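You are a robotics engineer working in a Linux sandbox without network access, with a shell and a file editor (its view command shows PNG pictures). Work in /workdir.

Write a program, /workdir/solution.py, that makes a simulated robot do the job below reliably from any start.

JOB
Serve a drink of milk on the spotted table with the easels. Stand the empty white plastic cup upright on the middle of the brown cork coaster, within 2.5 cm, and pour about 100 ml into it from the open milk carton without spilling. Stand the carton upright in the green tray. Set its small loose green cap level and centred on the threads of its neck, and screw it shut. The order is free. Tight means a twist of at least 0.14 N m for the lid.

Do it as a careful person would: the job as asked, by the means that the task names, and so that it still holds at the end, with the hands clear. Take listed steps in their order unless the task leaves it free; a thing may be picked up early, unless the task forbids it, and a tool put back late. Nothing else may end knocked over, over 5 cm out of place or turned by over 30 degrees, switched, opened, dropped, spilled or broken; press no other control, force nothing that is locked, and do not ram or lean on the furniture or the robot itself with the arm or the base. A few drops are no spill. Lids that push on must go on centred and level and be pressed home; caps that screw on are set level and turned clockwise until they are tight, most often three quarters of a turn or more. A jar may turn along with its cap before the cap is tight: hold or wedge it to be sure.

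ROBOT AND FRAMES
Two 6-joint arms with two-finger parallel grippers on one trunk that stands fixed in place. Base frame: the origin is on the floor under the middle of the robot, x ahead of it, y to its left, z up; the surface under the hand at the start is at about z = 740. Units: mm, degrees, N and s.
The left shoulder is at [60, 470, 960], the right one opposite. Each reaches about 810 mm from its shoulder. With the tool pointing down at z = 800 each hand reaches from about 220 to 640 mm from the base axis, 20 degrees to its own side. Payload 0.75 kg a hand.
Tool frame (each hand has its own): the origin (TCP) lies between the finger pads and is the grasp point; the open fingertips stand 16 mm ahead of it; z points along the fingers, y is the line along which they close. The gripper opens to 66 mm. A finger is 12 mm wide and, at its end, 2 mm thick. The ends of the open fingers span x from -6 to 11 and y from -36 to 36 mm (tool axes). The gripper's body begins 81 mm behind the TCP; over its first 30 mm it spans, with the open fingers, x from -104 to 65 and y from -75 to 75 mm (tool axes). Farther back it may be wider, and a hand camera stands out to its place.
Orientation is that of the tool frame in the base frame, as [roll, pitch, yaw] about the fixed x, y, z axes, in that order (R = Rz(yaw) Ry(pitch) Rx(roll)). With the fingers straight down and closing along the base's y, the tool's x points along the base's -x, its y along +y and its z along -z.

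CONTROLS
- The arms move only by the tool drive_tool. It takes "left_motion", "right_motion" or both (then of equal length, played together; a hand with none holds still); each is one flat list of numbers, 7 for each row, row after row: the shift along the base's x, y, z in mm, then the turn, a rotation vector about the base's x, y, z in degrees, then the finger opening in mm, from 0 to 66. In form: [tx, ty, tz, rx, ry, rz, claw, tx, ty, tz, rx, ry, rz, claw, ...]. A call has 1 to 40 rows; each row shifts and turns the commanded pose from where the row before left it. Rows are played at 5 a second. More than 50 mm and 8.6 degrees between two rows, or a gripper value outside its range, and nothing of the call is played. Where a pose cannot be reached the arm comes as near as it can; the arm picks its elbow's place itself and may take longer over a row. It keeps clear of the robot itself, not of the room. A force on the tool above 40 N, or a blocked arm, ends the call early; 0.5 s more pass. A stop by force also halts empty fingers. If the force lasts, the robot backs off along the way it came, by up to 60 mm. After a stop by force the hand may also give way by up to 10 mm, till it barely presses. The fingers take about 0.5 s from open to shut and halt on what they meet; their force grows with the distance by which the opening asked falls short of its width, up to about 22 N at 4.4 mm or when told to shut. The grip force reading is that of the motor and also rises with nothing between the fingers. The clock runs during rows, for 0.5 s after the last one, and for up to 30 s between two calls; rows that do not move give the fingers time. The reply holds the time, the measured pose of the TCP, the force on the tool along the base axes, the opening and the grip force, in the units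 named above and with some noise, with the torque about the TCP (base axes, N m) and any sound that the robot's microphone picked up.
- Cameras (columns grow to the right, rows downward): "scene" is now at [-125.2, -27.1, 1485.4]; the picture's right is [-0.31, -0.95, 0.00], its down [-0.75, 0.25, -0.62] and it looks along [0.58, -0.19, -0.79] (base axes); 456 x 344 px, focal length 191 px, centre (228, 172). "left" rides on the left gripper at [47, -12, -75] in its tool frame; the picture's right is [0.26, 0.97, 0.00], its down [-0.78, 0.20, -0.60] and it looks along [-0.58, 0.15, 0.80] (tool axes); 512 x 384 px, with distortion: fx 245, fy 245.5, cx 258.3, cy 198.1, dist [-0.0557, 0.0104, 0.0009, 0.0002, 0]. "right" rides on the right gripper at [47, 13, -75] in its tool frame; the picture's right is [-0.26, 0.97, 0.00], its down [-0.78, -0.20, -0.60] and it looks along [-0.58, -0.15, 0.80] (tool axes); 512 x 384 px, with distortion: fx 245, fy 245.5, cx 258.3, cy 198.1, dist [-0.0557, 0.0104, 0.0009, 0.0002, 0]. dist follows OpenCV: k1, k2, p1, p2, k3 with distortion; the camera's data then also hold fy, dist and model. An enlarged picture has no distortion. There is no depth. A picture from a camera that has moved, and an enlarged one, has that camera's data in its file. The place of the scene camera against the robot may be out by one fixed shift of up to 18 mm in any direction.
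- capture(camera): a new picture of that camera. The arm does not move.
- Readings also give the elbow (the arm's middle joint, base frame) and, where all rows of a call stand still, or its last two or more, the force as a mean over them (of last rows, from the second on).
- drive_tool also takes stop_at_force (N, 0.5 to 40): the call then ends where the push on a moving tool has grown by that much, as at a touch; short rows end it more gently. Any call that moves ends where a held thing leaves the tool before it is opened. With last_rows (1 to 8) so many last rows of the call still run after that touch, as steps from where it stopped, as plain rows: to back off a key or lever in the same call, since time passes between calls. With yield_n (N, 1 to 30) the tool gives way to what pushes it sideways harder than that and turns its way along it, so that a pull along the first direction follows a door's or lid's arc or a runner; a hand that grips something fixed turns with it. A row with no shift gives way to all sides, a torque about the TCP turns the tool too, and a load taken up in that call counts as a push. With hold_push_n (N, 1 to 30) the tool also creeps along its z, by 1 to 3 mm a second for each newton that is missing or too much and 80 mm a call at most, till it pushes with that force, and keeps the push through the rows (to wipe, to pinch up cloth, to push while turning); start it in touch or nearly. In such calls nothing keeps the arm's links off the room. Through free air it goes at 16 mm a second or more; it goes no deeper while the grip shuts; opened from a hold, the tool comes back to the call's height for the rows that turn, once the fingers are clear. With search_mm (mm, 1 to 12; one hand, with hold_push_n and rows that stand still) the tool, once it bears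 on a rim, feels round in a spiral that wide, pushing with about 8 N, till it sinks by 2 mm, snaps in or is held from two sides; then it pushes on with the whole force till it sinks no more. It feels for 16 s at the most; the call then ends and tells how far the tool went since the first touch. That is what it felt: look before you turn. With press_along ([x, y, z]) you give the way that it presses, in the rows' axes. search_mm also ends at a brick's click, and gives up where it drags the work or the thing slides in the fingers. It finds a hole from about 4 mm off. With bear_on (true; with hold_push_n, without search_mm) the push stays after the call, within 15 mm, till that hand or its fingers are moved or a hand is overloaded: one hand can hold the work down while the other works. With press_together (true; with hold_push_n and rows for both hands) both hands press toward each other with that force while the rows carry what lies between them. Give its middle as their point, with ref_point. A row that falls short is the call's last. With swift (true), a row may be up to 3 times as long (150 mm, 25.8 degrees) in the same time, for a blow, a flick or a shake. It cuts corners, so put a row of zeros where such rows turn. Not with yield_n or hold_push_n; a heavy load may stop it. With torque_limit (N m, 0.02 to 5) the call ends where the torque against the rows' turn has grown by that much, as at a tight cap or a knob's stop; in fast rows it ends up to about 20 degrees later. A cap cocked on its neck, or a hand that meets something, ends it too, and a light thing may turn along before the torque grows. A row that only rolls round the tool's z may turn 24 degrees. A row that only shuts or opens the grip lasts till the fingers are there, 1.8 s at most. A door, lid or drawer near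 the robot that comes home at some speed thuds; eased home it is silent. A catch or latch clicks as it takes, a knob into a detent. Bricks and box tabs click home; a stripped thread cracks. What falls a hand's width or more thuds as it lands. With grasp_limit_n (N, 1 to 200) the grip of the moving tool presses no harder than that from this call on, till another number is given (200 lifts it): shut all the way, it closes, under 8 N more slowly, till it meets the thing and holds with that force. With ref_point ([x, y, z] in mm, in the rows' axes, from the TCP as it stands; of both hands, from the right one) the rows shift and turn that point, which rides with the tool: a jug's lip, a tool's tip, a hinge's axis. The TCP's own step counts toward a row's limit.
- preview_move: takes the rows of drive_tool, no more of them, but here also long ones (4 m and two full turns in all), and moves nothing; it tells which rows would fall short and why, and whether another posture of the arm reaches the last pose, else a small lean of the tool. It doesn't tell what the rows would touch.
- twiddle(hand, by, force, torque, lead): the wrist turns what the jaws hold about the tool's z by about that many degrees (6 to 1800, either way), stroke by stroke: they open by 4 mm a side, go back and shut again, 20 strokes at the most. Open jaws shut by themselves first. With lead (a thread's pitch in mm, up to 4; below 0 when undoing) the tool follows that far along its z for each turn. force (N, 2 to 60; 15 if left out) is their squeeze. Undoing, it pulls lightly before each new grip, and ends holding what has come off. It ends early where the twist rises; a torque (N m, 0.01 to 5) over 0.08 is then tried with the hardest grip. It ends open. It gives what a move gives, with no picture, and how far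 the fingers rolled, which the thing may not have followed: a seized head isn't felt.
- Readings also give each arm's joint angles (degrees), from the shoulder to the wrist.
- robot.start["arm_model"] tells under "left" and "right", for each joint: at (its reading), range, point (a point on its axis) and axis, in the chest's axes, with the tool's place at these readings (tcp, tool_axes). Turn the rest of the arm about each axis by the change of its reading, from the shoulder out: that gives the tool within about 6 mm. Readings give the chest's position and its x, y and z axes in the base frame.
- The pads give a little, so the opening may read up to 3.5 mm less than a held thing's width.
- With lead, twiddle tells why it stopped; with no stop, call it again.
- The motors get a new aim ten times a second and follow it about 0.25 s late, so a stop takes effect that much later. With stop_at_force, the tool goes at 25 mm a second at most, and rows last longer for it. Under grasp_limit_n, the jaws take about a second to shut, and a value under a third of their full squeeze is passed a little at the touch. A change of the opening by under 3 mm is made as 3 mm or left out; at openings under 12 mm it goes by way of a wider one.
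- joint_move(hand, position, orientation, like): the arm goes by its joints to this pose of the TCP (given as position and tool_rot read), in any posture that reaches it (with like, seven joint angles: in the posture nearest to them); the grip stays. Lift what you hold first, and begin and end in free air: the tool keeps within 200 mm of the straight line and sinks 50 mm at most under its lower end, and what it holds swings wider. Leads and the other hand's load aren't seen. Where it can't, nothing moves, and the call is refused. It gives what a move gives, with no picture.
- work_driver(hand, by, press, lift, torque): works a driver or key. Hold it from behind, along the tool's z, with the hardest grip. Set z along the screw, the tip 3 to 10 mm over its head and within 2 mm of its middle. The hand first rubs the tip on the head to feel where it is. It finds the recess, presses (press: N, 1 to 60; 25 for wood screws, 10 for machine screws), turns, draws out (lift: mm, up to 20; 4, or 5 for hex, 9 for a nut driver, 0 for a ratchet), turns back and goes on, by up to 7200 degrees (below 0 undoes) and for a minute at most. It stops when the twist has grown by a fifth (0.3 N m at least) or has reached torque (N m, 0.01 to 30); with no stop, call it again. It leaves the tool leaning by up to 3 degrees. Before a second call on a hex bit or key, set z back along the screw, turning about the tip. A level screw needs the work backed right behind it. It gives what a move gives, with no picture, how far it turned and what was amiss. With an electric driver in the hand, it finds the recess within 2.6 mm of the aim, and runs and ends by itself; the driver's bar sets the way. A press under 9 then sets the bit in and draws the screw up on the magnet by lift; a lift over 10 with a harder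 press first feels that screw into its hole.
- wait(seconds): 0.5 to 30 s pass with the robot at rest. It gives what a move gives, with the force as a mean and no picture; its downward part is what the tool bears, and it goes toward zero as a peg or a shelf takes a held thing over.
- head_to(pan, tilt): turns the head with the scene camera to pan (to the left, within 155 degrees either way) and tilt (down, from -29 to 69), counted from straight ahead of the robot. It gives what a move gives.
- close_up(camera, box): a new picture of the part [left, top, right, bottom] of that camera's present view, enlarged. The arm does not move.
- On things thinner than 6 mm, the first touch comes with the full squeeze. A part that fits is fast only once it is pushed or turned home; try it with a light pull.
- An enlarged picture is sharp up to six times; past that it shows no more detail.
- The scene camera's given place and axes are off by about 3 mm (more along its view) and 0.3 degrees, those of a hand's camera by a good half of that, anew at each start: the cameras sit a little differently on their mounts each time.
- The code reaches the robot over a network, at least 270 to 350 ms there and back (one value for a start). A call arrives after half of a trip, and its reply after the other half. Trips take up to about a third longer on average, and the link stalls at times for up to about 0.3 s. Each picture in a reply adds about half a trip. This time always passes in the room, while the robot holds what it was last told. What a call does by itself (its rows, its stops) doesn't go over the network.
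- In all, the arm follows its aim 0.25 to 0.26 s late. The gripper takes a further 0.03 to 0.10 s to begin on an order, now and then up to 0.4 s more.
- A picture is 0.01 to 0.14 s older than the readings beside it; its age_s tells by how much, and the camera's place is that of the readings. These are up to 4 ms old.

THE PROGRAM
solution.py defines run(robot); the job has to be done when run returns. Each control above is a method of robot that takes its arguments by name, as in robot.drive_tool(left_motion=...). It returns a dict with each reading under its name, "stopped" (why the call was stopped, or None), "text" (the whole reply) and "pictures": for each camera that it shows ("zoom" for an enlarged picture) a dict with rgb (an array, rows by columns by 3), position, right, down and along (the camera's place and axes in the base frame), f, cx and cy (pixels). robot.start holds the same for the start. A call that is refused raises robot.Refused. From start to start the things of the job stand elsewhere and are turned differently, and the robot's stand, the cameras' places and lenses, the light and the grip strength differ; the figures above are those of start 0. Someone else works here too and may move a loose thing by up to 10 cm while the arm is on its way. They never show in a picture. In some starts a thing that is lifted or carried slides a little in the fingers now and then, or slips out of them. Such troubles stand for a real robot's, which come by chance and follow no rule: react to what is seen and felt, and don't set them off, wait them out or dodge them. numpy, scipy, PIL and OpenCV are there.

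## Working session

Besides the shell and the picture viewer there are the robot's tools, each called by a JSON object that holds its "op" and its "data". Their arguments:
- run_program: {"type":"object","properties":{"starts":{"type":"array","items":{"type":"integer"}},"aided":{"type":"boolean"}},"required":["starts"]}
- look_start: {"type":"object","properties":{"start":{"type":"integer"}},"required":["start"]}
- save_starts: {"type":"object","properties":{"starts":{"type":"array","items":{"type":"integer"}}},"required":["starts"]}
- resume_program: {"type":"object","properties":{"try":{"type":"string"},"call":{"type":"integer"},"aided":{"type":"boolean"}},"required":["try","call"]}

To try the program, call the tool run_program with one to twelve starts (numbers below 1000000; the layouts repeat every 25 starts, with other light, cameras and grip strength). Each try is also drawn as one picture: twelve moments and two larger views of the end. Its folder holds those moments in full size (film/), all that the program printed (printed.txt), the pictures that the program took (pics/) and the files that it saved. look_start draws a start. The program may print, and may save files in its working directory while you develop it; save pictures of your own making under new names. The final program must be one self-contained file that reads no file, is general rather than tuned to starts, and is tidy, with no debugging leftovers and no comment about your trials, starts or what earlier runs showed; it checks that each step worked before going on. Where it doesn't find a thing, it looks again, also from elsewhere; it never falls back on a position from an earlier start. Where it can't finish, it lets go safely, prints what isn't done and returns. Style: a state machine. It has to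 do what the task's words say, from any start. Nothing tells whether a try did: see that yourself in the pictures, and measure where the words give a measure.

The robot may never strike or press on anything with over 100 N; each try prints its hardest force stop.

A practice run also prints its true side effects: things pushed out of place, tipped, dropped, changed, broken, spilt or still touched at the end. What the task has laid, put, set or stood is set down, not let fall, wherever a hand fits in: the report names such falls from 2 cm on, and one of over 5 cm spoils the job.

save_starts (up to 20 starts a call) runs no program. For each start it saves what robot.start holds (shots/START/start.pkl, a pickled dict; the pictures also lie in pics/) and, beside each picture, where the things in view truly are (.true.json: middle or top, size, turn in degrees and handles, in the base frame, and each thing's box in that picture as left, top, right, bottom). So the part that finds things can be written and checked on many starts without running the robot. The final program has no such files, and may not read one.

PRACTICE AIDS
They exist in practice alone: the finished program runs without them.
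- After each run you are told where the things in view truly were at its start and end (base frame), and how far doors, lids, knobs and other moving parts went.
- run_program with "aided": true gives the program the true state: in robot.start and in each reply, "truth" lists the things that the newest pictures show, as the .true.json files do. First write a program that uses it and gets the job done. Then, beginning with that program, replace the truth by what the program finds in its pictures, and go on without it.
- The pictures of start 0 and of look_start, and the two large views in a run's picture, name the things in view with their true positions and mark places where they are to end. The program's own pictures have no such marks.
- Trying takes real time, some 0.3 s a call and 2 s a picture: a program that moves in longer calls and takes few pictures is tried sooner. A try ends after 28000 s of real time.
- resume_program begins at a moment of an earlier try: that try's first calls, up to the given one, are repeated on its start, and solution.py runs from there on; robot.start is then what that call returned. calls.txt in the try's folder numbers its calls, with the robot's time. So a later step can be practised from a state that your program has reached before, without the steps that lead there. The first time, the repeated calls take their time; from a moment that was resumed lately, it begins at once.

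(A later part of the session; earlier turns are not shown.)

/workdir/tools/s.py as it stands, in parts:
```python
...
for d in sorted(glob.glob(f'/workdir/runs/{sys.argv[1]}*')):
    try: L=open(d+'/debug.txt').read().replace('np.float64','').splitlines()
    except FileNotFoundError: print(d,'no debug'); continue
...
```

{"op": "run_program", "data": {"starts": [1,2,3,8,12,15], "aided": true}}

```text
start 1: the program ran to its end; ended at 362 s after 190 calls; force stops 0; side effects: long life carton tipped; long life carton is still touched; picture: runs/029_start1/film.png
truly, at the start (base frame, mm): plastic cup middle [508.0, -62.0, 782.0], turned -14.0 degrees; cork coaster back middle [399.0, -140.0, 742.0], turned -123.0 degrees; long life milk carton middle [326.0, -18.0, 842.0], turned -125.0 degrees; finished tray top [390.0, 140.0, 744.0], turned -90.0 degrees; near table easel board middle [623.0, 278.0, 909.0], turned to 56.2 degrees (shut 20.0, open 80.0); flower painting middle [589.0, 328.0, 885.0], turned -90.0 degrees; lid middle [350.0, 270.0, 745.0], turned -180.0 degrees; finished work tray middle [390.0, 140.0, 752.0], turned -90.0 degrees; coloured pencil middle [328.0, -249.0, 744.0], turned -160.0 degrees; pencil sketch middle [455.0, -125.0, 740.0], its own corners [[446.0, 57.0, 740.0], [281.0, -73.0, 740.0], [464.0, -307.0, 741.0], [629.0, -177.0, 740.0]], 100% lying open
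truly, at the end (base frame, mm): plastic cup middle [392.0, -140.0, 786.0], turned -10.0 degrees; cork coaster back middle [400.0, -138.0, 742.0], turned -124.0 degrees; long life milk carton middle [426.0, 172.0, 791.0], turned 167.0 degrees; finished work tray middle [428.0, 172.0, 752.0], turned -87.0 degrees; lid middle [350.0, 270.0, 745.0], turned -180.0 degrees; pencil sketch middle [455.0, -125.0, 740.0], its own corners [[446.0, 57.0, 740.0], [281.0, -73.0, 740.0], [464.0, -307.0, 741.0], [629.0, -177.0, 740.0]], 100% lying open; flower painting middle [614.0, 329.0, 885.0], turned -88.0 degrees; near table easel board middle [649.0, 280.0, 909.0], turned to 56.2 degrees (shut 20.0, open 80.0); near table easel middle [728.0, 283.0, 760.0], turned -178.0 degrees
truly, parts that move: near table easel board turns from 20 (shut) to 80 (open) degrees: 56.2 at the start, 56.2 to 56.4 on the way, 56.2 at the end; far table easel board turns from 20 (shut) to 80 (open) degrees: 56.2 at the start, 56.2 to 56.2 on the way, 56.2 at the end; far table easel stay turns from -45 (shut) to 60 (open) degrees: 0.2 at the start, 0.2 to 0.2 on the way, 0.2 at the end
pour h70 s30 m22 milk 0
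stand_carton: the carton finds nothing to stand on
stand_carton: no free way for the carton
stand_carton: no free way for the carton
stand_carton: no free way for the carton
stand_carton: no free way for the carton
the right hand could not be freed: no free way for the carton
Not done: the cup holds only 0 ml; the carton is not in the tray; the cap is not screwed on
calls 190 t 359.8 cpu 59

start 2: the program ran to its end; ended at 464 s after 233 calls; force stops 0; side effects: none; picture: runs/029_start2/film.png
truly, at the start (base frame, mm): plastic cup middle [406.0, -167.0, 782.0], turned -30.0 degrees; cork coaster back middle [261.0, -182.0, 742.0], turned 92.0 degrees; long life milk carton middle [323.0, -52.0, 842.0], turned -14.0 degrees; finished tray top [340.0, 90.0, 744.0], turned -90.0 degrees; near table easel board middle [573.0, 228.0, 909.0], turned to 56.2 degrees (shut 20.0, open 80.0); finished work tray middle [340.0, 90.0, 752.0], turned -90.0 degrees; flower painting middle [539.0, 278.0, 885.0], turned -90.0 degrees; pencil sketch middle [405.0, -175.0, 740.0], its own corners [[396.0, 7.0, 740.0], [231.0, -123.0, 740.0], [414.0, -357.0, 741.0], [579.0, -227.0, 740.0]], 100% lying open; lid middle [300.0, 220.0, 745.0], turned -180.0 degrees; coloured pencil middle [278.0, -299.0, 744.0], turned -160.0 degrees; blank canvas middle [554.0, -532.0, 952.0], turned -90.0 degrees; far table easel board middle [543.0, -522.0, 909.0], turned to 56.2 degrees (shut 20.0, open 80.0)
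truly, at the end (base frame, mm): plastic cup middle [257.0, -181.0, 786.0], turned -33.0 degrees; cork coaster back middle [261.0, -181.0, 742.0], turned 91.0 degrees; long life milk carton middle [360.0, 76.0, 845.0], turned 29.0 degrees; finished tray top [340.0, 90.0, 744.0], turned -90.0 degrees; blank canvas middle [553.0, -532.0, 952.0], turned -90.0 degrees; far table easel board middle [543.0, -522.0, 909.0], turned to 56.2 degrees (shut 20.0, open 80.0); pencil sketch middle [365.0, -635.0, 740.0], its own corners [[465.0, -535.0, 740.0], [255.0, -546.0, 740.0], [265.0, -735.0, 740.0], [475.0, -724.0, 740.0]], 100% lying open; lid middle [361.0, 76.0, 945.0], turned 0.0 degrees; flower painting middle [539.0, 278.0, 885.0], turned -90.0 degrees; coloured pencil middle [278.0, -298.0, 744.0], turned -160.0 degrees; near table easel board middle [573.0, 228.0, 909.0], turned to 56.2 degrees (shut 20.0, open 80.0)
truly, parts that move: near table easel board turns from 20 (shut) to 80 (open) degrees: 56.2 at the start, 56.2 to 56.2 on the way, 56.2 at the end; far table easel board turns from 20 (shut) to 80 (open) degrees: 56.2 at the start, 56.2 to 56.2 on the way, 56.2 at the end; far table easel stay turns from -45 (shut) to 60 (open) degrees: 0.2 at the start, 0.2 to 0.2 on the way, 0.2 at the end
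pour h190 s90 m22 milk 101
Done: 101 ml served, carton shut and in the tray.
calls 233 t 462.1 cpu 45

start 3: the program ran to its end; ended at 437 s after 227 calls; force stops 0; side effects: none; picture: runs/029_start3/film.png
truly, at the start (base frame, mm): plastic cup middle [519.0, -115.0, 782.0], turned 115.0 degrees; cork coaster back middle [404.0, -236.0, 742.0], turned 168.0 degrees; long life milk carton middle [296.0, -140.0, 842.0], turned -45.0 degrees; finished tray top [336.0, 45.0, 744.0], turned 87.0 degrees; finished work tray middle [336.0, 45.0, 752.0], turned 87.0 degrees; coloured pencil middle [328.0, -349.0, 744.0], turned -160.0 degrees; lid middle [350.0, 170.0, 745.0], turned 180.0 degrees; pencil sketch middle [455.0, -225.0, 740.0], its own corners [[446.0, -44.0, 740.0], [281.0, -173.0, 740.0], [464.0, -407.0, 741.0], [629.0, -278.0, 740.0]], 100% lying open; flower painting middle [590.0, 228.0, 885.0], turned -90.0 degrees; near table easel board middle [623.0, 178.0, 909.0], turned to 56.2 degrees (shut 20.0, open 80.0); far table easel board middle [593.0, -572.0, 909.0], turned to 56.2 degrees (shut 20.0, open 80.0); blank canvas middle [603.0, -582.0, 952.0], turned -90.0 degrees
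truly, at the end (base frame, mm): plastic cup middle [402.0, -238.0, 786.0], turned 127.0 degrees; cork coaster back middle [408.0, -239.0, 742.0], turned 172.0 degrees; long life milk carton middle [362.0, 33.0, 845.0], turned -92.0 degrees; finished tray top [336.0, 45.0, 744.0], turned 87.0 degrees; blank canvas middle [603.0, -582.0, 952.0], turned -90.0 degrees; far table easel board middle [593.0, -572.0, 909.0], turned to 56.2 degrees (shut 20.0, open 80.0); pencil sketch middle [415.0, -685.0, 740.0], its own corners [[515.0, -585.0, 740.0], [305.0, -596.0, 740.0], [315.0, -785.0, 740.0], [524.0, -775.0, 740.0]], 100% lying open; lid middle [362.0, 33.0, 945.0], turned -121.0 degrees; coloured pencil middle [329.0, -349.0, 744.0], turned -160.0 degrees; flower painting middle [590.0, 228.0, 885.0], turned -90.0 degrees
truly, parts that move: near table easel board turns from 20 (shut) to 80 (open) degrees: 56.2 at the start, 56.2 to 56.2 on the way, 56.2 at the end; far table easel board turns from 20 (shut) to 80 (open) degrees: 56.2 at the start, 56.2 to 56.2 on the way, 56.2 at the end; far table easel stay turns from -45 (shut) to 60 (open) degrees: 0.2 at the start, 0.2 to 0.2 on the way, 0.2 at the end
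pour h55 s30 m22 milk 99
Done: 99 ml served, carton shut and in the tray.
calls 227 t 434.7 cpu 45

start 8: the program ran to its end; ended at 442 s after 217 calls; force stops 0; side effects: none; picture: runs/029_start8/film.png
truly, at the start (base frame, mm): plastic cup middle [598.0, -187.0, 782.0], turned 105.0 degrees; cork coaster back middle [377.0, -200.0, 742.0], turned -166.0 degrees; long life milk carton middle [431.0, -77.0, 842.0], turned -134.0 degrees; finished tray top [440.0, 90.0, 744.0], turned -90.0 degrees; finished work tray middle [440.0, 90.0, 752.0], turned -90.0 degrees; lid middle [400.0, 220.0, 745.0], turned 180.0 degrees; paint palette middle [450.0, -900.0, 745.0], turned -168.0 degrees; pencil sketch middle [465.0, -635.0, 740.0], its own corners [[565.0, -535.0, 740.0], [355.0, -546.0, 740.0], [365.0, -736.0, 740.0], [575.0, -725.0, 740.0]], 100% lying open; blank canvas middle [653.0, -532.0, 952.0], turned -90.0 degrees
truly, at the end (base frame, mm): plastic cup middle [382.0, -196.0, 786.0], turned 115.0 degrees; cork coaster back middle [379.0, -199.0, 742.0], turned -165.0 degrees; long life milk carton middle [406.0, 73.0, 845.0], turned -94.0 degrees; lid middle [406.0, 73.0, 945.0], turned -146.0 degrees; pencil sketch middle [465.0, -635.0, 740.0], its own corners [[565.0, -535.0, 740.0], [355.0, -546.0, 740.0], [365.0, -736.0, 740.0], [575.0, -725.0, 740.0]], 100% lying open; blank canvas middle [653.0, -532.0, 952.0], turned -90.0 degrees; far table easel board middle [643.0, -522.0, 909.0], turned to 56.2 degrees (shut 20.0, open 80.0)
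truly, parts that move: far table easel board turns from 20 (shut) to 80 (open) degrees: 56.2 at the start, 56.2 to 56.2 on the way, 56.2 at the end; near table easel board turns from 20 (shut) to 80 (open) degrees: 56.2 at the start, 56.2 to 56.2 on the way, 56.2 at the end; far table easel stay turns from -45 (shut) to 60 (open) degrees: 0.2 at the start, 0.2 to 0.2 on the way, 0.2 at the end
pour h190 s60 m25 milk 97
Done: 97 ml served, carton shut and in the tray.
calls 217 t 440.1 cpu 59

start 12: the program ran to its end; ended at 466 s after 225 calls; force stops 0; side effects: none; picture: runs/029_start12/film.png
truly, at the start (base frame, mm): plastic cup middle [596.0, -101.0, 782.0], turned -69.0 degrees; cork coaster back middle [428.0, -88.0, 742.0], turned -8.0 degrees; long life milk carton middle [508.0, 23.0, 842.0], turned -98.0 degrees; finished tray top [440.0, 190.0, 744.0], turned -90.0 degrees; finished work tray middle [440.0, 190.0, 752.0], turned -90.0 degrees; lid middle [400.0, 320.0, 745.0], turned 180.0 degrees; paint palette middle [450.0, -800.0, 745.0], turned -168.0 degrees; pencil sketch middle [465.0, -535.0, 740.0], its own corners [[565.0, -435.0, 740.0], [355.0, -446.0, 740.0], [365.0, -636.0, 740.0], [575.0, -625.0, 740.0]], 100% lying open; near table easel board middle [673.0, 328.0, 909.0], turned to 56.2 degrees (shut 20.0, open 80.0); flower painting middle [640.0, 378.0, 885.0], turned -90.0 degrees; blank canvas middle [653.0, -432.0, 952.0], turned -90.0 degrees; far table easel board middle [643.0, -422.0, 909.0], turned to 56.2 degrees (shut 20.0, open 80.0); pencil sketch middle [505.0, -75.0, 740.0], its own corners [[496.0, 106.0, 740.0], [331.0, -23.0, 740.0], [514.0, -257.0, 741.0], [679.0, -128.0, 740.0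]], 100% lying open
truly, at the end (base frame, mm): plastic cup middle [427.0, -89.0, 786.0], turned -19.0 degrees; cork coaster back middle [427.0, -89.0, 742.0], turned -9.0 degrees; long life milk carton middle [442.0, 175.0, 845.0], turned 74.0 degrees; finished tray top [440.0, 190.0, 744.0], turned -90.0 degrees; lid middle [442.0, 175.0, 945.0], turned -121.0 degrees; pencil sketch middle [465.0, -535.0, 740.0], its own corners [[565.0, -435.0, 740.0], [355.0, -446.0, 740.0], [365.0, -636.0, 740.0], [575.0, -625.0, 740.0]], 100% lying open
truly, parts that move: near table easel board turns from 20 (shut) to 80 (open) degrees: 56.2 at the start, 56.2 to 56.2 on the way, 56.2 at the end; far table easel board turns from 20 (shut) to 80 (open) degrees: 56.2 at the start, 56.2 to 56.2 on the way, 56.2 at the end; far table easel stay turns from -45 (shut) to 60 (open) degrees: 0.2 at the start, 0.2 to 0.2 on the way, 0.2 at the end
pour h85 s30 m25 milk 95
Done: 95 ml served, carton shut and in the tray.
calls 225 t 464.4 cpu 87

start 15: the program ran to its end; ended at 385 s after 216 calls; force stops 0; side effects: long life carton is still touched; picture: runs/029_start15/film.png
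truly, at the start (base frame, mm): plastic cup middle [620.0, -177.0, 782.0], turned 68.0 degrees; cork coaster back middle [515.0, -148.0, 742.0], turned 164.0 degrees; long life milk carton middle [574.0, -33.0, 842.0], turned 142.0 degrees; finished tray top [508.0, 149.0, 744.0], turned 88.0 degrees; finished work tray middle [508.0, 149.0, 752.0], turned 88.0 degrees; lid middle [450.0, 270.0, 745.0], turned -180.0 degrees; paint palette middle [500.0, -850.0, 745.0], turned -168.0 degrees; pencil sketch middle [515.0, -585.0, 740.0], its own corners [[615.0, -485.0, 740.0], [405.0, -496.0, 740.0], [415.0, -685.0, 740.0], [625.0, -674.0, 740.0]], 100% lying open; flower painting middle [689.0, 328.0, 885.0], turned -90.0 degrees; near table easel board middle [723.0, 278.0, 909.0], turned to 56.2 degrees (shut 20.0, open 80.0)
truly, at the end (base frame, mm): plastic cup middle [519.0, -146.0, 786.0], turned 78.0 degrees; cork coaster back middle [516.0, -149.0, 742.0], turned 163.0 degrees; long life milk carton middle [476.0, 133.0, 846.0], turned 74.0 degrees; finished work tray middle [508.0, 149.0, 752.0], turned 88.0 degrees; lid middle [450.0, 270.0, 745.0], turned -180.0 degrees; pencil sketch middle [555.0, -125.0, 740.0], its own corners [[546.0, 57.0, 740.0], [381.0, -73.0, 740.0], [564.0, -307.0, 741.0], [729.0, -177.0, 740.0]], 100% lying open; flower painting middle [689.0, 328.0, 885.0], turned -90.0 degrees; near table easel board middle [723.0, 278.0, 909.0], turned to 56.2 degrees (shut 20.0, open 80.0); coloured pencil middle [428.0, -248.0, 744.0], turned -160.0 degrees
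truly, parts that move: near table easel board turns from 20 (shut) to 80 (open) degrees: 56.2 at the start, 56.2 to 56.2 on the way, 56.2 at the end; far table easel board turns from 20 (shut) to 80 (open) degrees: 56.2 at the start, 56.2 to 56.2 on the way, 56.2 at the end; far table easel stay turns from -45 (shut) to 60 (open) degrees: 0.2 at the start, 0.2 to 0.2 on the way, 0.2 at the end
pour h70 s30 m25 milk 95
take_cap: the carton stands badly for capping
stand_carton: no free way for the carton
stand_carton: no free way for the carton
stand_carton: no free way for the carton
stand_carton: no free way for the carton
stand_carton: no free way for the carton
the right hand could not be freed: no free way for the carton
Not done: the carton is not in the tray; the cap is not screwed on
calls 216 t 379.7 cpu 59
```

```bash
cd /workdir && python tools/s.py 029 x; awk '/== pour/,0' runs/029_start1/debug.txt | sed 's/np.float64//g' | cut -c1-220 | head -150
```

```text
## 029_start1 rTOP[1] rRIM[0] rSIDE[1]
   [44 109]    TRUTH MOVED plastic cup [508.0, -62.0, 782.0] -> [502.0, -62.0, 782.0] -7.0 1
   [50 126]    TRUTH MOVED plastic cup [394.0, -137.0, 787.0] -> [392.0, -141.0, 786.0] -10.0 0
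   [153 310]    TRUTH MOVED finished work tray [390.0, 140.0, 752.0] -> [393.0, 151.0, 752.0] -87.0 0
   [154 317]    TRUTH MOVED finished work tray [393.0, 151.0, 752.0] -> [425.0, 172.0, 752.0] -87.0 0
   [156 326] !! TROUBLE the carton finds nothing to stand on
   [169 342] !! TROUBLE no free way for the carton
   [176 347] !! TROUBLE no free way for the carton
   [183 354] !! TROUBLE no free way for the carton
   [190 360] !! TROUBLE no free way for the carton
   [190 360] !! TROUBLE no free way for the carton
   min: CARTON:conf=0.92 CUP:conf=0.76 TRAY:conf=0.03 COASTER:conf=0.69 CAP:conf=0.92 CARTON:aim=0.76 CUP:aim=0.52 CARTON_B:aim=0.75 CARTON:foll=0.00
   pour 
   cap [] 0 turned 0 
## 029_start12 lSIDE[2] rRIM[2] rSIDE[1] lCAP[0]
   [36 102]    TRUTH MOVED long life milk carton [403.0, 9.0, 842.0] -> [399.0, 8.0, 842.0] 6.0 0
   [51 131]    TRUTH MOVED plastic cup [596.0, -101.0, 782.0] -> [599.0, -97.0, 784.0] -59.0 7
   min: CARTON:conf=0.83 CUP:conf=0.84 TRAY:conf=0.59 COASTER:conf=0.97 CAP:conf=0.93 CARTON_B:aim=0.85 CUP:aim=0.64 CARTON:foll=0.07 CAP:aim=1.00 CAP:meas=0.23 CARTON:meas=0.71
   pour 100:30 99:36 100:40 101:173 88:59 87:56 101:55 102:70 101:67 103:73 103:78 103:85 103:88 103:97 90:98 89:95
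   cap ['[-0.   0.1  5.2] hold [ 0.2 -0.1 16.7]'] 3 turned 264 0.05 0.06 -0.01 0.13 0.25
## 029_start15 lSIDE[1] rRIM[0] rSIDE[1]
   [47 121]    TRUTH MOVED plastic cup [620.0, -177.0, 782.0] -> [623.0, -172.0, 785.0] 78.0 6
   [171 345] !! TROUBLE the carton stands badly for capping
   [180 349] !! TROUBLE no free way for the carton
   [189 356] !! TROUBLE no free way for the carton
   [198 364] !! TROUBLE no free way for the carton
   [207 372] !! TROUBLE no free way for the carton
   [216 380] !! TROUBLE no free way for the carton
   [216 380] !! TROUBLE no free way for the carton
   min: CARTON:conf=0.79 CUP:conf=0.26 TRAY:conf=0.54 COASTER:conf=0.71 CAP:conf=0.95 CARTON_B:aim=0.73 CUP:aim=0.51 CARTON:foll=0.04
   pour 100:45 99:40 100:44 101:59 101:59 102:58 103:74 102:91 102:97 102:86 87:86 88:86 101:85 102:88 102:85 103:102 90:94 89:95
   cap [] 0 turned 0 
## 029_start2 rTOP[1] rRIM[0] rSIDE[1] lCAP[0]
   min: CARTON:conf=0.78 CUP:conf=0.79 TRAY:conf=0.54 COASTER:conf=0.60 CAP:conf=0.84 CARTON:aim=0.86 CUP:aim=0.56 CARTON_B:aim=0.84 CARTON:foll=0.14 CAP:aim=1.00 CAP:meas=0.30 CARTON:meas=0.60
   pour 96:8 98:35 96:49 97:55 98:66 98:72 98:80 97:85 98:89 98:93 98:99 84:101 84:101
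   cap ['[-0.5  0.3  7.8] hold [-2.5  0.8 23.7]'] 3 turned 480 0.02 0.01 0.05 0.13 0.27
## 029_start3 rTOP[4] rRIM[0] rSIDE[1] lCAP[0]
   [45 98]    TRUTH MOVED plastic cup [519.0, -115.0, 782.0] -> [515.0, -113.0, 783.0] 122.0 1
   [51 114]    TRUTH MOVED plastic cup [402.0, -232.0, 787.0] -> [401.0, -238.0, 786.0] 127.0 0
   [51 114]    TRUTH MOVED cork coaster back [407.0, -234.0, 742.0] -> [407.0, -239.0, 742.0] 172.0 0
   min: CARTON:conf=0.74 CUP:conf=0.83 TRAY:conf=0.72 COASTER:conf=0.70 CAP:conf=0.97 CARTON:aim=0.79 CUP:aim=0.60 CARTON_B:aim=0.83 CARTON:foll=0.06 CAP:aim=1.00 CAP:meas=0.21 CARTON:meas=0.77
   pour 102:28 101:37 102:38 103:47 104:60 103:64 104:68 105:80 105:86 104:84 105:86 106:93 106:93 106:95 107:98 107:101 93:101 93:99
   cap ['[-0.2  0.6  4.5] hold [ 0.1 -0.  17.2]'] 3 turned 264 0.09 0.11 0.17 -0.02 0.27
## 029_start8 rTOP[1] rRIM[0] rSIDE[1] lCAP[0]
   [46 117]    TRUTH MOVED plastic cup [598.0, -187.0, 782.0] -> [598.0, -182.0, 786.0] 112.0 8
   [54 138]    TRUTH MOVED plastic cup [377.0, -196.0, 789.0] -> [383.0, -195.0, 786.0] 114.0 0
   min: CARTON:conf=0.73 CUP:conf=0.80 TRAY:conf=0.64 COASTER:conf=0.97 CAP:conf=0.97 CARTON:aim=0.88 CUP:aim=0.69 CARTON_B:aim=0.89 CARTON:foll=0.65 CAP:aim=1.00 CAP:meas=0.10 CARTON:meas=0.76
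   pour 98:24 97:40 97:45 98:53 99:59 100:73 99:82 98:85 99:88 100:90 100:93 100:99 86:97 86:97
   cap ['[-0.1  0.2  4.5] hold [ 0.3  0.1 17.9]'] 3 turned 264 0.09 0.07 -0.02 0.15 0.29
[70 176] == pour cpu 44
[70 176]   carry merit 21  [array([362.2,  -6.2, 945.1]), array([ 287.9, -112.8,  948.7]), array([ 353.5, -225. ,  952.2])] q [  68.9   38.6  111.  -128.1   51.6  155.4] burden 10.6
[72 183]   go r [362.2  -6.2 945.1] gap [0.4 1.4 2.6 0.5 0.1 0.2] calls 2 open 60.1 F [ 2.8  8.9 -9.1]
[73 190]   go r [ 353.5 -225.   952.2] gap [ 1.4  1.7 -1.2 -0.3  0.2  0.7] calls 1 open 59.8 F [ 1.6  0.6 -7.7]
[74 194]   go r [ 353.5 -225.   870.2] gap [ -8.2 -14.9 -31.1  -2.8   4.1  -3.1] calls 1 open 59.8 F [-0.9  3.3 16.7]
[75 194]   fit CARTON follow_load sh 0.00 d [0. 0. 0. 0. 0. 0.] mid [ 367.2 -204.7  900.5] 28 51 true ([362.0, -265.0, 847.0], -139.0, 36)
[75 194]   fit CARTON follow_load sh 0.00 d [0. 0. 0. 0. 0. 0.] mid [ 367.2 -204.7  894.5] 28 51 true ([362.0, -265.0, 847.0], -139.0, 36)
[75 194]   fit CARTON follow_load sh 0.00 d [0. 0. 0. 0. 0. 0.] mid [ 367.2 -204.7  888.5] 28 51 true ([362.0, -265.0, 847.0], -139.0, 36)
[75 194]   fit CARTON follow_load sh 0.00 d [0. 0. 0. 0. 0. 0.] mid [ 367.2 -204.7  880.5] 28 51 true ([362.0, -265.0, 847.0], -139.0, 36)
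[75 194]   TILT 55.0 51.1 ml 0.0
[76 194]   fit CUP confirm sh 0.89 d [-0.1  0.  -0.  -0.   0.   2.2] mid [ 392.2 -129.2  785.5] 125 0 true ([392.0, -140.0, 786.0], -10.0, 0)
[76 194]   pour Pour(merit=(22.25609756097561), heading=70, side=30, ready=array([ 48.9,   4.6, 131.2, -48.9,  28.2,  33. ]))
[77 198]   go r [ 350.6 -232.7  871.1] gap [ 6.6  8.6 19.1  2.8 -2.5  0.2] calls 1 open 60.7 F [ 1.9  4.4 -2. ]
[78 198]   fit CARTON follow_load sh 0.00 d [0. 0. 0. 0. 0. 0.] mid [ 349.5 -236.9  848.7] 11 71 true ([331.0, -308.0, 827.0], -155.0, 64)
[78 198]   fit CARTON follow_load sh 0.00 d [0. 0. 0. 0. 0. 0.] mid [ 349.5 -236.9  842.7] 11 71 true ([331.0, -308.0, 827.0], -155.0, 64)
[78 198]   fit CARTON follow_load sh 0.00 d [0. 0. 0. 0. 0. 0.] mid [ 349.5 -236.9  836.7] 11 71 true ([331.0, -308.0, 827.0], -155.0, 64)
[78 198]   fit CARTON follow_load sh 0.00 d [0. 0. 0. 0. 0. 0.] mid [ 349.5 -236.9  828.7] 11 71 true ([331.0, -308.0, 827.0], -155.0, 64)
[78 198]   TILT 67.0 70.5 ml 0.0
[79 202]   go r [ 349.6 -235.5  879. ] gap [ 4.7  5.4  5.4  0.1 -1.1  1.7] calls 1 open 60.1 F [-1.2 -2.1 -5.8]
[80 202]   fit CARTON follow_load sh 0.00 d [0. 0. 0. 0. 0. 0.] mid [ 350.4 -236.9  869.8] 2 76 true ([337.0, -307.0, 838.0], -146.0, 53)
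[80 202]   fit CARTON follow_load sh 0.00 d [0. 0. 0. 0. 0. 0.] mid [ 350.4 -236.9  863.8] 2 76 true ([337.0, -307.0, 838.0], -146.0, 53)
[80 202]   fit CARTON follow_load sh 0.00 d [0. 0. 0. 0. 0. 0.] mid [ 350.4 -236.9  857.8] 2 76 true ([337.0, -307.0, 838.0], -146.0, 53)
[80 202]   fit CARTON follow_load sh 0.00 d [0. 0. 0. 0. 0. 0.] mid [ 350.4 -236.9  849.8] 2 76 true ([337.0, -307.0, 838.0], -146.0, 53)
[80 202]   TILT 75.0 75.5 ml 0.0
[81 205]   go r [ 349.5 -235.7  880.6] gap [ 1.6  2.4  1.1 -0.  -0.1  0.9] calls 1 open 59.8 F [-2.2 -1.8 -5.3]
[82 205]   fit CARTON follow_load sh 0.00 d [0. 0. 0. 0. 0. 0.] mid [ 353.4 -234.1  875.6] 2 76 true ([344.0, -303.0, 841.0], -142.0, 49)
[82 205]   fit CARTON follow_load sh 0.00 d [0. 0. 0. 0. 0. 0.] mid [ 353.4 -234.1  869.6] 2 76 true ([344.0, -303.0, 841.0], -142.0, 49)
[82 205]   fit CARTON follow_load sh 0.00 d [0. 0. 0. 0. 0. 0.] mid [ 353.4 -234.1  863.6] 2 76 true ([344.0, -303.0, 841.0], -142.0, 49)
[82 205]   fit CARTON follow_load sh 0.00 d [0. 0. 0. 0. 0. 0.] mid [ 353.4 -234.1  855.6] 2 76 true ([344.0, -303.0, 841.0], -142.0, 49)
[82 205]   TILT 76.2 76.2 ml 0.0
[83 207]   go r [ 349.4 -235.9  882.1] gap [ 1.1  0.5  4.   0.5 -0.4  0.1] calls 1 open 59.8 F [ 3.7  5.9 -4.1]
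[84 207]   fit CARTON follow_load sh 0.00 d [0. 0. 0. 0. 0. 0.] mid [ 353.7 -232.5  874.1] 0 78 true ([345.0, -302.0, 840.0], -141.0, 50)
[84 207]   fit CARTON follow_load sh 0.00 d [0. 0. 0. 0. 0. 0.] mid [ 353.7 -232.5  868.1] 0 78 true ([345.0, -302.0, 840.0], -141.0, 50)
[84 207]   fit CARTON follow_load sh 0.00 d [0. 0. 0. 0. 0. 0.] mid [ 353.7 -232.5  862.1] 0 78 true ([345.0, -302.0, 840.0], -141.0, 50)
[84 207]   fit CARTON follow_load sh 0.00 d [0. 0. 0. 0. 0. 0.] mid [ 353.7 -232.5  854.1] 0 78 true ([345.0, -302.0, 840.0], -141.0, 50)
[84 207]   TILT 77.4 78.0 ml 0.0
[85 210]   go r [ 349.4 -236.1  882.3] gap [ 0.9  1.   1.8  0.  -0.3  0.2] calls 1 open 60.1 F [ 0.3  1.3 -6.3]
[86 210]   fit CARTON follow_load sh 0.00 d [0. 0. 0. 0. 0. 0.] mid [ 353.8 -233.1  876.4] -1 79 true ([347.0, -302.0, 842.0], -139.0, 48)
[86 210]   fit CARTON follow_load sh 0.00 d [0. 0. 0. 0. 0. 0.] mid [ 353.8 -233.1  870.4] -1 79 true ([347.0, -302.0, 842.0], -139.0, 48)
[86 210]   fit CARTON follow_load sh 0.00 d [0. 0. 0. 0. 0. 0.] mid [ 353.8 -233.1  864.4] -1 79 true ([347.0, -302.0, 842.0], -139.0, 48)
[86 210]   fit CARTON follow_load sh 0.00 d [0. 0. 0. 0. 0. 0.] mid [ 353.8 -233.1  856.4] -1 79 true ([347.0, -302.0, 842.0], -139.0, 48)
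[86 210]   TILT 78.6 78.7 ml 0.0
[87 212]   go r [ 349.3 -236.2  883.8] gap [ 0.8  1.2  0.   0.2 -0.2  0.1] calls 1 open 60.1 F [-3.1 -4.2 -6.4]
[88 212]   fit CARTON follow_load sh 0.00 d [0. 0. 0. 0. 0. 0.] mid [ 353.9 -233.5  879.6] -3 80 true ([350.0, -302.0, 843.0], -136.0, 46)
[88 212]   fit CARTON follow_load sh 0.00 d [0. 0. 0. 0. 0. 0.] mid [ 353.9 -233.5  873.6] -3 80 true ([350.0, -302.0, 843.0], -136.0, 46)
[88 212]   fit CARTON follow_load sh 0.00 d [0. 0. 0. 0. 0. 0.] mid [ 353.9 -233.5  867.6] -3 80 true ([350.0, -302.0, 843.0], -136.0, 46)
[88 212]   fit CARTON follow_load sh 0.00 d [0. 0. 0. 0. 0. 0.] mid [ 353.9 -233.5  859.6] -3 80 true ([350.0, -302.0, 843.0], -136.0, 46)
[88 212]   TILT 79.8 80.1 ml 0.0
[89 215]   go r [ 349.3 -236.3  885.4] gap [ 0.6  0.3  0.1  0.  -0.2 -0. ] calls 1 open 60.1 F [-5.  -5.7 -8.7]
[90 215]   fit CARTON follow_load sh 0.00 d [0. 0. 0. 0. 0. 0.] mid [ 354.  -232.8  881.1] -5 81 true ([350.0, -301.0, 845.0], -135.0, 46)
[90 215]   fit CARTON follow_load sh 0.00 d [0. 0. 0. 0. 0. 0.] mid [ 354.  -232.8  875.1] -5 81 true ([350.0, -301.0, 845.0], -135.0, 46)
[90 215]   fit CARTON follow_load sh 0.00 d [0. 0. 0. 0. 0. 0.] mid [ 354.  -232.8  869.1] -5 81 true ([350.0, -301.0, 845.0], -135.0, 46)
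[90 215]   fit CARTON follow_load sh 0.00 d [0. 0. 0. 0. 0. 0.] mid [ 354.  -232.8  861.1] -5 81 true ([350.0, -301.0, 845.0], -135.0, 46)
[90 215]   TILT 81.0 81.1 ml 0.0
[91 218]   go r [ 349.3 -236.3  887.1] gap [-0.1  0.4  1.1  0.1 -0.1 -0.1] calls 1 open 60.1 F [ 0.2  3.2 -7.9]
[92 218]   fit CARTON follow_load sh 0.00 d [0. 0. 0. 0. 0. 0.] mid [ 354.6 -233.   881.6] -7 82 true ([351.0, -302.0, 846.0], -135.0, 46)
[92 218]   fit CARTON follow_load sh 0.00 d [0. 0. 0. 0. 0. 0.] mid [ 354.6 -233.   875.6] -7 82 true ([351.0, -302.0, 846.0], -135.0, 46)
[92 218]   fit CARTON follow_load sh 0.00 d [0. 0. 0. 0. 0. 0.] mid [ 354.6 -233.   869.6] -7 82 true ([351.0, -302.0, 846.0], -135.0, 46)
[92 218]   fit CARTON follow_load sh 0.00 d [0. 0. 0. 0. 0. 0.] mid [ 354.6 -233.   861.6] -7 82 true ([351.0, -302.0, 846.0], -135.0, 46)
[92 218]   TILT 82.2 82.3 ml 0.0
[93 220]   go r [ 349.3 -236.3  888.7] gap [-0.2 -0.4  0.1 -0.2 -0.   0.1] calls 1 open 60.1 F [-3.6 -3.8 -6.3]
[94 220]   fit CARTON follow_load sh 0.00 d [0. 0. 0. 0. 0. 0.] mid [ 354.7 -232.2  884.1] -8 83 true ([352.0, -301.0, 848.0], -134.0, 46)
[94 220]   fit CARTON follow_load sh 0.00 d [0. 0. 0. 0. 0. 0.] mid [ 354.7 -232.2  878.1] -8 83 true ([352.0, -301.0, 848.0], -134.0, 46)
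[94 220]   fit CARTON follow_load sh 0.00 d [0. 0. 0. 0. 0. 0.] mid [ 354.7 -232.2  872.1] -8 83 true ([352.0, -301.0, 848.0], -134.0, 46)
[94 220]   fit CARTON follow_load sh 0.00 d [0. 0. 0. 0. 0. 0.] mid [ 354.7 -232.2  864.1] -8 83 true ([352.0, -301.0, 848.0], -134.0, 46)
[94 220]   TILT 83.4 83.2 ml 0.0
[95 223]   go r [ 349.3 -236.2  890.3] gap [-0.7 -0.6  0.1  0.   0.   0.1] calls 1 open 60.1 F [ 2.3  2.9 -6.2]
[96 223]   fit CARTON follow_load sh 0.00 d [0. 0. 0. 0. 0. 0.] mid [ 355.2 -232.1  885.7] -11 85 true ([353.0, -301.0, 850.0], -134.0, 46)
[96 223]   fit CARTON follow_load sh 0.00 d [0. 0. 0. 0. 0. 0.] mid [ 355.2 -232.1  879.7] -11 85 true ([353.0, -301.0, 850.0], -134.0, 46)
[96 223]   fit CARTON follow_load sh 0.00 d [0. 0. 0. 0. 0. 0.] mid [ 355.2 -232.1  873.7] -11 85 true ([353.0, -301.0, 850.0], -134.0, 46)
[96 223]   fit CARTON follow_load sh 0.00 d [0. 0. 0. 0. 0. 0.] mid [ 355.2 -232.1  865.7] -11 85 true ([353.0, -301.0, 850.0], -134.0, 46)
[96 223]   TILT 84.6 84.6 ml 0.0
[97 225]   go r [ 349.3 -236.1  891.9] gap [-0.1 -0.1  1.   0.1 -0.1 -0.1] calls 1 open 60.1 F [ 1.2  2.  -7.2]
[98 225]   fit CARTON follow_load sh 0.00 d [0. 0. 0. 0. 0. 0.] mid [ 354.6 -232.6  886.2] -13 86 true ([354.0, -301.0, 851.0], -133.0, 46)
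[98 225]   fit CARTON follow_load sh 0.00 d [0. 0. 0. 0. 0. 0.] mid [ 354.6 -232.6  880.2] -13 86 true ([354.0, -301.0, 851.0], -133.0, 46)
[98 225]   fit CARTON follow_load sh 0.00 d [0. 0. 0. 0. 0. 0.] mid [ 354.6 -232.6  874.2] -13 86 true ([354.0, -301.0, 851.0], -133.0, 46)
[98 225]   fit CARTON follow_load sh 0.00 d [0. 0. 0. 0. 0. 0.] mid [ 354.6 -232.6  866.2] -13 86 true ([354.0, -301.0, 851.0], -133.0, 46)
[98 225]   TILT 85.8 85.9 ml 0.0
[99 228]   go r [ 349.4 -235.9  893.1] gap [-0.3 -0.2 -0.2 -0.2  0.1  0.2] calls 1 open 59.8 F [ 1.  -1.3 -6.5]
[100 228]   fit CARTON follow_load sh 0.00 d [0. 0. 0. 0. 0. 0.] mid [ 354.9 -232.4  888.5] -15 87 true ([354.0, -302.0, 854.0], -133.0, 46)
[100 228]   fit CARTON follow_load sh 0.00 d [0. 0. 0. 0. 0. 0.] mid [ 354.9 -232.4  882.5] -15 87 true ([354.0, -302.0, 854.0], -133.0, 46)
[100 228]   fit CARTON follow_load sh 0.00 d [0. 0. 0. 0. 0. 0.] mid [ 354.9 -232.4  876.5] -15 87 true ([354.0, -302.0, 854.0], -133.0, 46)
[100 228]   fit CARTON follow_load sh 0.00 d [0. 0. 0. 0. 0. 0.] mid [ 354.9 -232.4  868.5] -15 87 true ([354.0, -302.0, 854.0], -133.0, 46)
[100 228]   TILT 87.0 86.7 ml 0.0
[101 231]   go r [ 349.5 -235.8  894.8] gap [ 1.   1.1 -0.4  0.1  0.  -0.1] calls 1 open 60.1 F [-4.3 -4.9 -8. ]
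[102 231]   fit CARTON follow_load sh 0.00 d [0. 0. 0. 0. 0. 0.] mid [ 353.6 -233.6  890.2] -17 88 true ([353.0, -303.0, 856.0], -132.0, 47)
[102 231]   fit CARTON follow_load sh 0.00 d [0. 0. 0. 0. 0. 0.] mid [ 353.6 -233.6  884.2] -17 88 true ([353.0, -303.0, 856.0], -132.0, 47)
[102 231]   fit CARTON follow_load sh 0.00 d [0. 0. 0. 0. 0. 0.] mid [ 353.6 -233.6  878.2] -17 88 true ([353.0, -303.0, 856.0], -132.0, 47)
[102 231]   fit CARTON follow_load sh 0.00 d [0. 0. 0. 0. 0. 0.] mid [ 353.6 -233.6  870.2] -17 88 true ([353.0, -303.0, 856.0], -132.0, 47)
[102 231]   TILT 88.2 88.2 ml 0.0
[103 233]   go r [ 349.6 -235.5  896.4] gap [ 1.   1.   0.6  0.2 -0.1  0. ] calls 1 open 59.8 F [-4.1 -7.5 -7.1]
[104 233]   fit CARTON follow_load sh 0.00 d [0. 0. 0. 0. 0. 0.] mid [ 353.7 -233.4  890.9] -19 90 true ([354.0, -303.0, 857.0], -131.0, 47)
[104 233]   fit CARTON follow_load sh 0.00 d [0. 0. 0. 0. 0. 0.] mid [ 353.7 -233.4  884.9] -19 90 true ([354.0, -303.0, 857.0], -131.0, 47)
[104 233]   fit CARTON follow_load sh 0.00 d [0. 0. 0. 0. 0. 0.] mid [ 353.7 -233.4  878.9] -19 90 true ([354.0, -303.0, 857.0], -131.0, 47)
[104 233]   fit CARTON follow_load sh 0.00 d [0. 0. 0. 0. 0. 0.] mid [ 353.7 -233.4  870.9] -19 90 true ([354.0, -303.0, 857.0], -131.0, 47)
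[104 233]   TILT 89.4 89.6 ml 0.0
[105 236]   go r [ 349.7 -235.2  898.3] gap [-0.1 -1.1  1.   0.1  0.  -0.3] calls 1 open 59.8 F [-1.3  0.3 -6.8]
[106 236]   fit CARTON follow_load sh 0.00 d [0. 0. 0. 0. 0. 0.] mid [ 354.8 -231.1  892.1] -21 91 true ([356.0, -300.0, 858.0], -130.0, 47)
[106 236]   fit CARTON follow_load sh 0.00 d [0. 0. 0. 0. 0. 0.] mid [ 354.8 -231.1  886.1] -21 91 true ([356.0, -300.0, 858.0], -130.0, 47)
[106 236]   fit CARTON follow_load sh 0.00 d [0. 0. 0. 0. 0. 0.] mid [ 354.8 -231.1  880.1] -21 91 true ([356.0, -300.0, 858.0], -130.0, 47)
[106 236]   fit CARTON follow_load sh 0.00 d [0. 0. 0. 0. 0. 0.] mid [ 354.8 -231.1  872.1] -21 91 true ([356.0, -300.0, 858.0], -130.0, 47)
[106 236]   TILT 90.6 90.6 ml 0.0
[107 239]   go r [ 349.8 -234.9  900.2] gap [ 0.1 -0.2 -0.1  0.   0.   0.1] calls 1 open 60.1 F [ 1.5  1.3 -5.4]
[108 239]   fit CARTON follow_load sh 0.00 d [0. 0. 0. 0. 0. 0.] mid [ 354.7 -231.8  895.2] -23 92 true ([356.0, -301.0, 861.0], -130.0, 47)
[108 239]   fit CARTON follow_load sh 0.00 d [0. 0. 0. 0. 0. 0.] mid [ 354.7 -231.8  889.2] -23 92 true ([356.0, -301.0, 861.0], -130.0, 47)
[108 239]   fit CARTON follow_load sh 0.00 d [0. 0. 0. 0. 0. 0.] mid [ 354.7 -231.8  883.2] -23 92 true ([356.0, -301.0, 861.0], -130.0, 47)
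[108 239]   fit CARTON follow_load sh 0.00 d [0. 0. 0. 0. 0. 0.] mid [ 354.7 -231.8  875.2] -23 92 true ([356.0, -301.0, 861.0], -130.0, 47)
[108 239]   TILT 91.8 91.8 ml 0.0
[109 241]   go r [ 349.9 -234.5  902.1] gap [ 0.2 -0.   0.  -0.  -0.   0.1] calls 1 open 60.1 F [ 1.4  5.8 -6.2]
[110 241]   fit CARTON follow_load sh 0.00 d [0. 0. 0. 0. 0. 0.] mid [ 354.7 -231.7  896.8] -25 93 true ([356.0, -301.0, 863.0], -129.0, 47)
[110 241]   fit CARTON follow_load sh 0.00 d [0. 0. 0. 0. 0. 0.] mid [ 354.7 -231.7  890.8] -25 93 true ([356.0, -301.0, 863.0], -129.0, 47)
[110 241]   fit CARTON follow_load sh 0.00 d [0. 0. 0. 0. 0. 0.] mid [ 354.7 -231.7  884.8] -25 93 true ([356.0, -301.0, 863.0], -129.0, 47)
[110 241]   fit CARTON follow_load sh 0.00 d [0. 0. 0. 0. 0. 0.] mid [ 354.7 -231.7  876.8] -25 93 true ([356.0, -301.0, 863.0], -129.0, 47)
[110 241]   TILT 93.0 93.0 ml 0.0
[111 244]   go r [ 350.1 -234.1  904.1] gap [-0.1 -0.2 -0.7 -0.1  0.  -0.3] calls 1 open 60.1 F [-4.1 -6.9 -8.2]
[112 244]   fit CARTON follow_load sh 0.00 d [0. 0. 0. 0. 0. 0.] mid [ 355.1 -231.2  899.4] -27 94 true ([357.0, -300.0, 866.0], -128.0, 47)
[112 244]   fit CARTON follow_load sh 0.00 d [0. 0. 0. 0. 0. 0.] mid [ 355.1 -231.2  893.4] -27 94 true ([357.0, -300.0, 866.0], -128.0, 47)
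[112 244]   fit CARTON follow_load sh 0.00 d [0. 0. 0. 0. 0. 0.] mid [ 355.1 -231.2  887.4] -27 94 true ([357.0, -300.0, 866.0], -128.0, 47)
[112 244]   fit CARTON follow_load sh 0.00 d [0. 0. 0. 0. 0. 0.] mid [ 355.1 -231.2  879.4] -27 94 true ([357.0, -300.0, 866.0], -128.0, 47)
[112 244]   TILT 94.2 94.1 ml 0.0
[113 246]   go r [ 350.2 -233.7  905.9] gap [ 0.1 -0.7  0.6 -0.1 -0.   0. ] calls 1 open 60.1 F [-2.4 -0.3 -6.7]
[114 246]   fit CARTON follow_load sh 0.00 d [0. 0. 0. 0. 0. 0.] mid [ 355.  -230.3  899.9] -29 95 true ([358.0, -300.0, 867.0], -128.0, 46)
[114 246]   fit CARTON follow_load sh 0.00 d [0. 0. 0. 0. 0. 0.] mid [ 355.  -230.3  893.9] -29 95 true ([358.0, -300.0, 867.0], -128.0, 46)
[114 246]   fit CARTON follow_load sh 0.00 d [0. 0. 0. 0. 0. 0.] mid [ 355.  -230.3  887.9] -29 95 true ([358.0, -300.0, 867.0], -128.0, 46)
[114 246]   fit CARTON follow_load sh 0.00 d [0. 0. 0. 0. 0. 0.] mid [ 355.  -230.3  879.9] -29 95 true ([358.0, -300.0, 867.0], -128.0, 46)
[114 246]   TILT 95.4 95.4 ml 0.0
[115 249]   go r [ 350.4 -233.2  907.8] gap [-0.4 -0.7  0.4 -0.1 -0.1 -0.1] calls 1 open 60.1 F [ 5.4 10.8 -4.1]
[116 249]   fit CARTON follow_load sh 0.00 d [0. 0. 0. 0. 0. 0.] mid [ 355.7 -229.9  901.8] -31 97 true ([359.0, -299.0, 868.0], -126.0, 46)
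[116 249]   fit CARTON follow_load sh 0.00 d [0. 0. 0. 0. 0. 0.] mid [ 355.7 -229.9  895.8] -31 97 true ([359.0, -299.0, 868.0], -126.0, 46)
[116 249]   fit CARTON follow_load sh 0.00 d [0. 0. 0. 0. 0. 0.] mid [ 355.7 -229.9  889.8] -31 97 true ([359.0, -299.0, 868.0], -126.0, 46)
[116 249]   fit CARTON follow_load sh 0.00 d [0. 0. 0. 0. 0. 0.] mid [ 355.7 -229.9  881.8] -31 97 true ([359.0, -299.0, 868.0], -126.0, 46)
[116 249]   TILT 96.6 96.6 ml 0.0
[117 252]   go r [ 350.6 -232.6  909.6] gap [ 0.4  0.3 -1.3  0.1  0.1 -0.1] calls 1 open 60.1 F [-3.9 -5.5 -6.8]
[118 252]   fit CARTON follow_load sh 0.00 d [0. 0. 0. 0. 0. 0.] mid [ 355.  -230.5  905.2] -33 98 true ([359.0, -300.0, 872.0], -126.0, 46)
[118 252]   fit CARTON follow_load sh 0.00 d [0. 0. 0. 0. 0. 0.] mid [ 355.  -230.5  899.2] -33 98 true ([359.0, -300.0, 872.0], -126.0, 46)
[118 252]   fit CARTON follow_load sh 0.00 d [0. 0. 0. 0. 0. 0.] mid [ 355.  -230.5  893.2] -33 98 true ([359.0, -300.0, 872.0], -126.0, 46)
[118 252]   fit CARTON follow_load sh 0.00 d [0. 0. 0. 0. 0. 0.] mid [ 355.  -230.5  885.2] -33 98 true ([359.0, -300.0, 872.0], -126.0, 46)
[118 252]   TILT 97.8 97.9 ml 0.0
[119 254]   go r [ 350.8 -232.   911.4] gap [-0.  -0.1  0.7 -0.2  0.  -0.1] calls 1 open 60.1 F [ 3.2  5.2 -5. ]
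[120 254]   fit CARTON follow_load sh 0.00 d [0. 0. 0. 0. 0. 0.] mid [ 355.6 -229.6  905. ] -35 99 true ([360.0, -298.0, 872.0], -125.0, 46)
[120 254]   fit CARTON follow_load sh 0.00 d [0. 0. 0. 0. 0. 0.] mid [ 355.6 -229.6  899. ] -35 99 true ([360.0, -298.0, 872.0], -125.0, 46)
[120 254]   fit CARTON follow_load sh 0.00 d [0. 0. 0. 0. 0. 0.] mid [ 355.6 -229.6  893. ] -35 99 true ([360.0, -298.0, 872.0], -125.0, 46)
[120 254]   fit CARTON follow_load sh 0.00 d [0. 0. 0. 0. 0. 0.] mid [ 355.6 -229.6  885. ] -35 99 true ([360.0, -298.0, 872.0], -125.0, 46)
[120 254]   TILT 99.0 98.8 ml 0.0
[121 257]   go r [ 351.  -231.4  913.1] gap [-0.6  0.1  0.3 -0.  -0.1  0.1] calls 1 open 59.8 F [ 1.  -1.3 -5. ]
[122 257]   fit CARTON follow_load sh 0.00 d [0. 0. 0. 0. 0. 0.] mid [ 356.4 -229.4  907. ] -37 100 true ([361.0, -299.0, 875.0], -125.0, 46)
[122 257]   fit CARTON follow_load sh 0.00 d [0. 0. 0. 0. 0. 0.] mid [ 356.4 -229.4  901. ] -37 100 true ([361.0, -299.0, 875.0], -125.0, 46)
[122 257]   fit CARTON follow_load sh 0.00 d [0. 0. 0. 0. 0. 0.] mid [ 356.4 -229.4  895. ] -37 100 true ([361.0, -299.0, 875.0], -125.0, 46)
[122 257]   fit CARTON follow_load sh 0.00 d [0. 0. 0. 0. 0. 0.] mid [ 356.4 -229.4  887. ] -37 100 true ([361.0, -299.0, 875.0], -125.0, 46)
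[122 257]   TILT 100.2 100.2 ml 0.0
```

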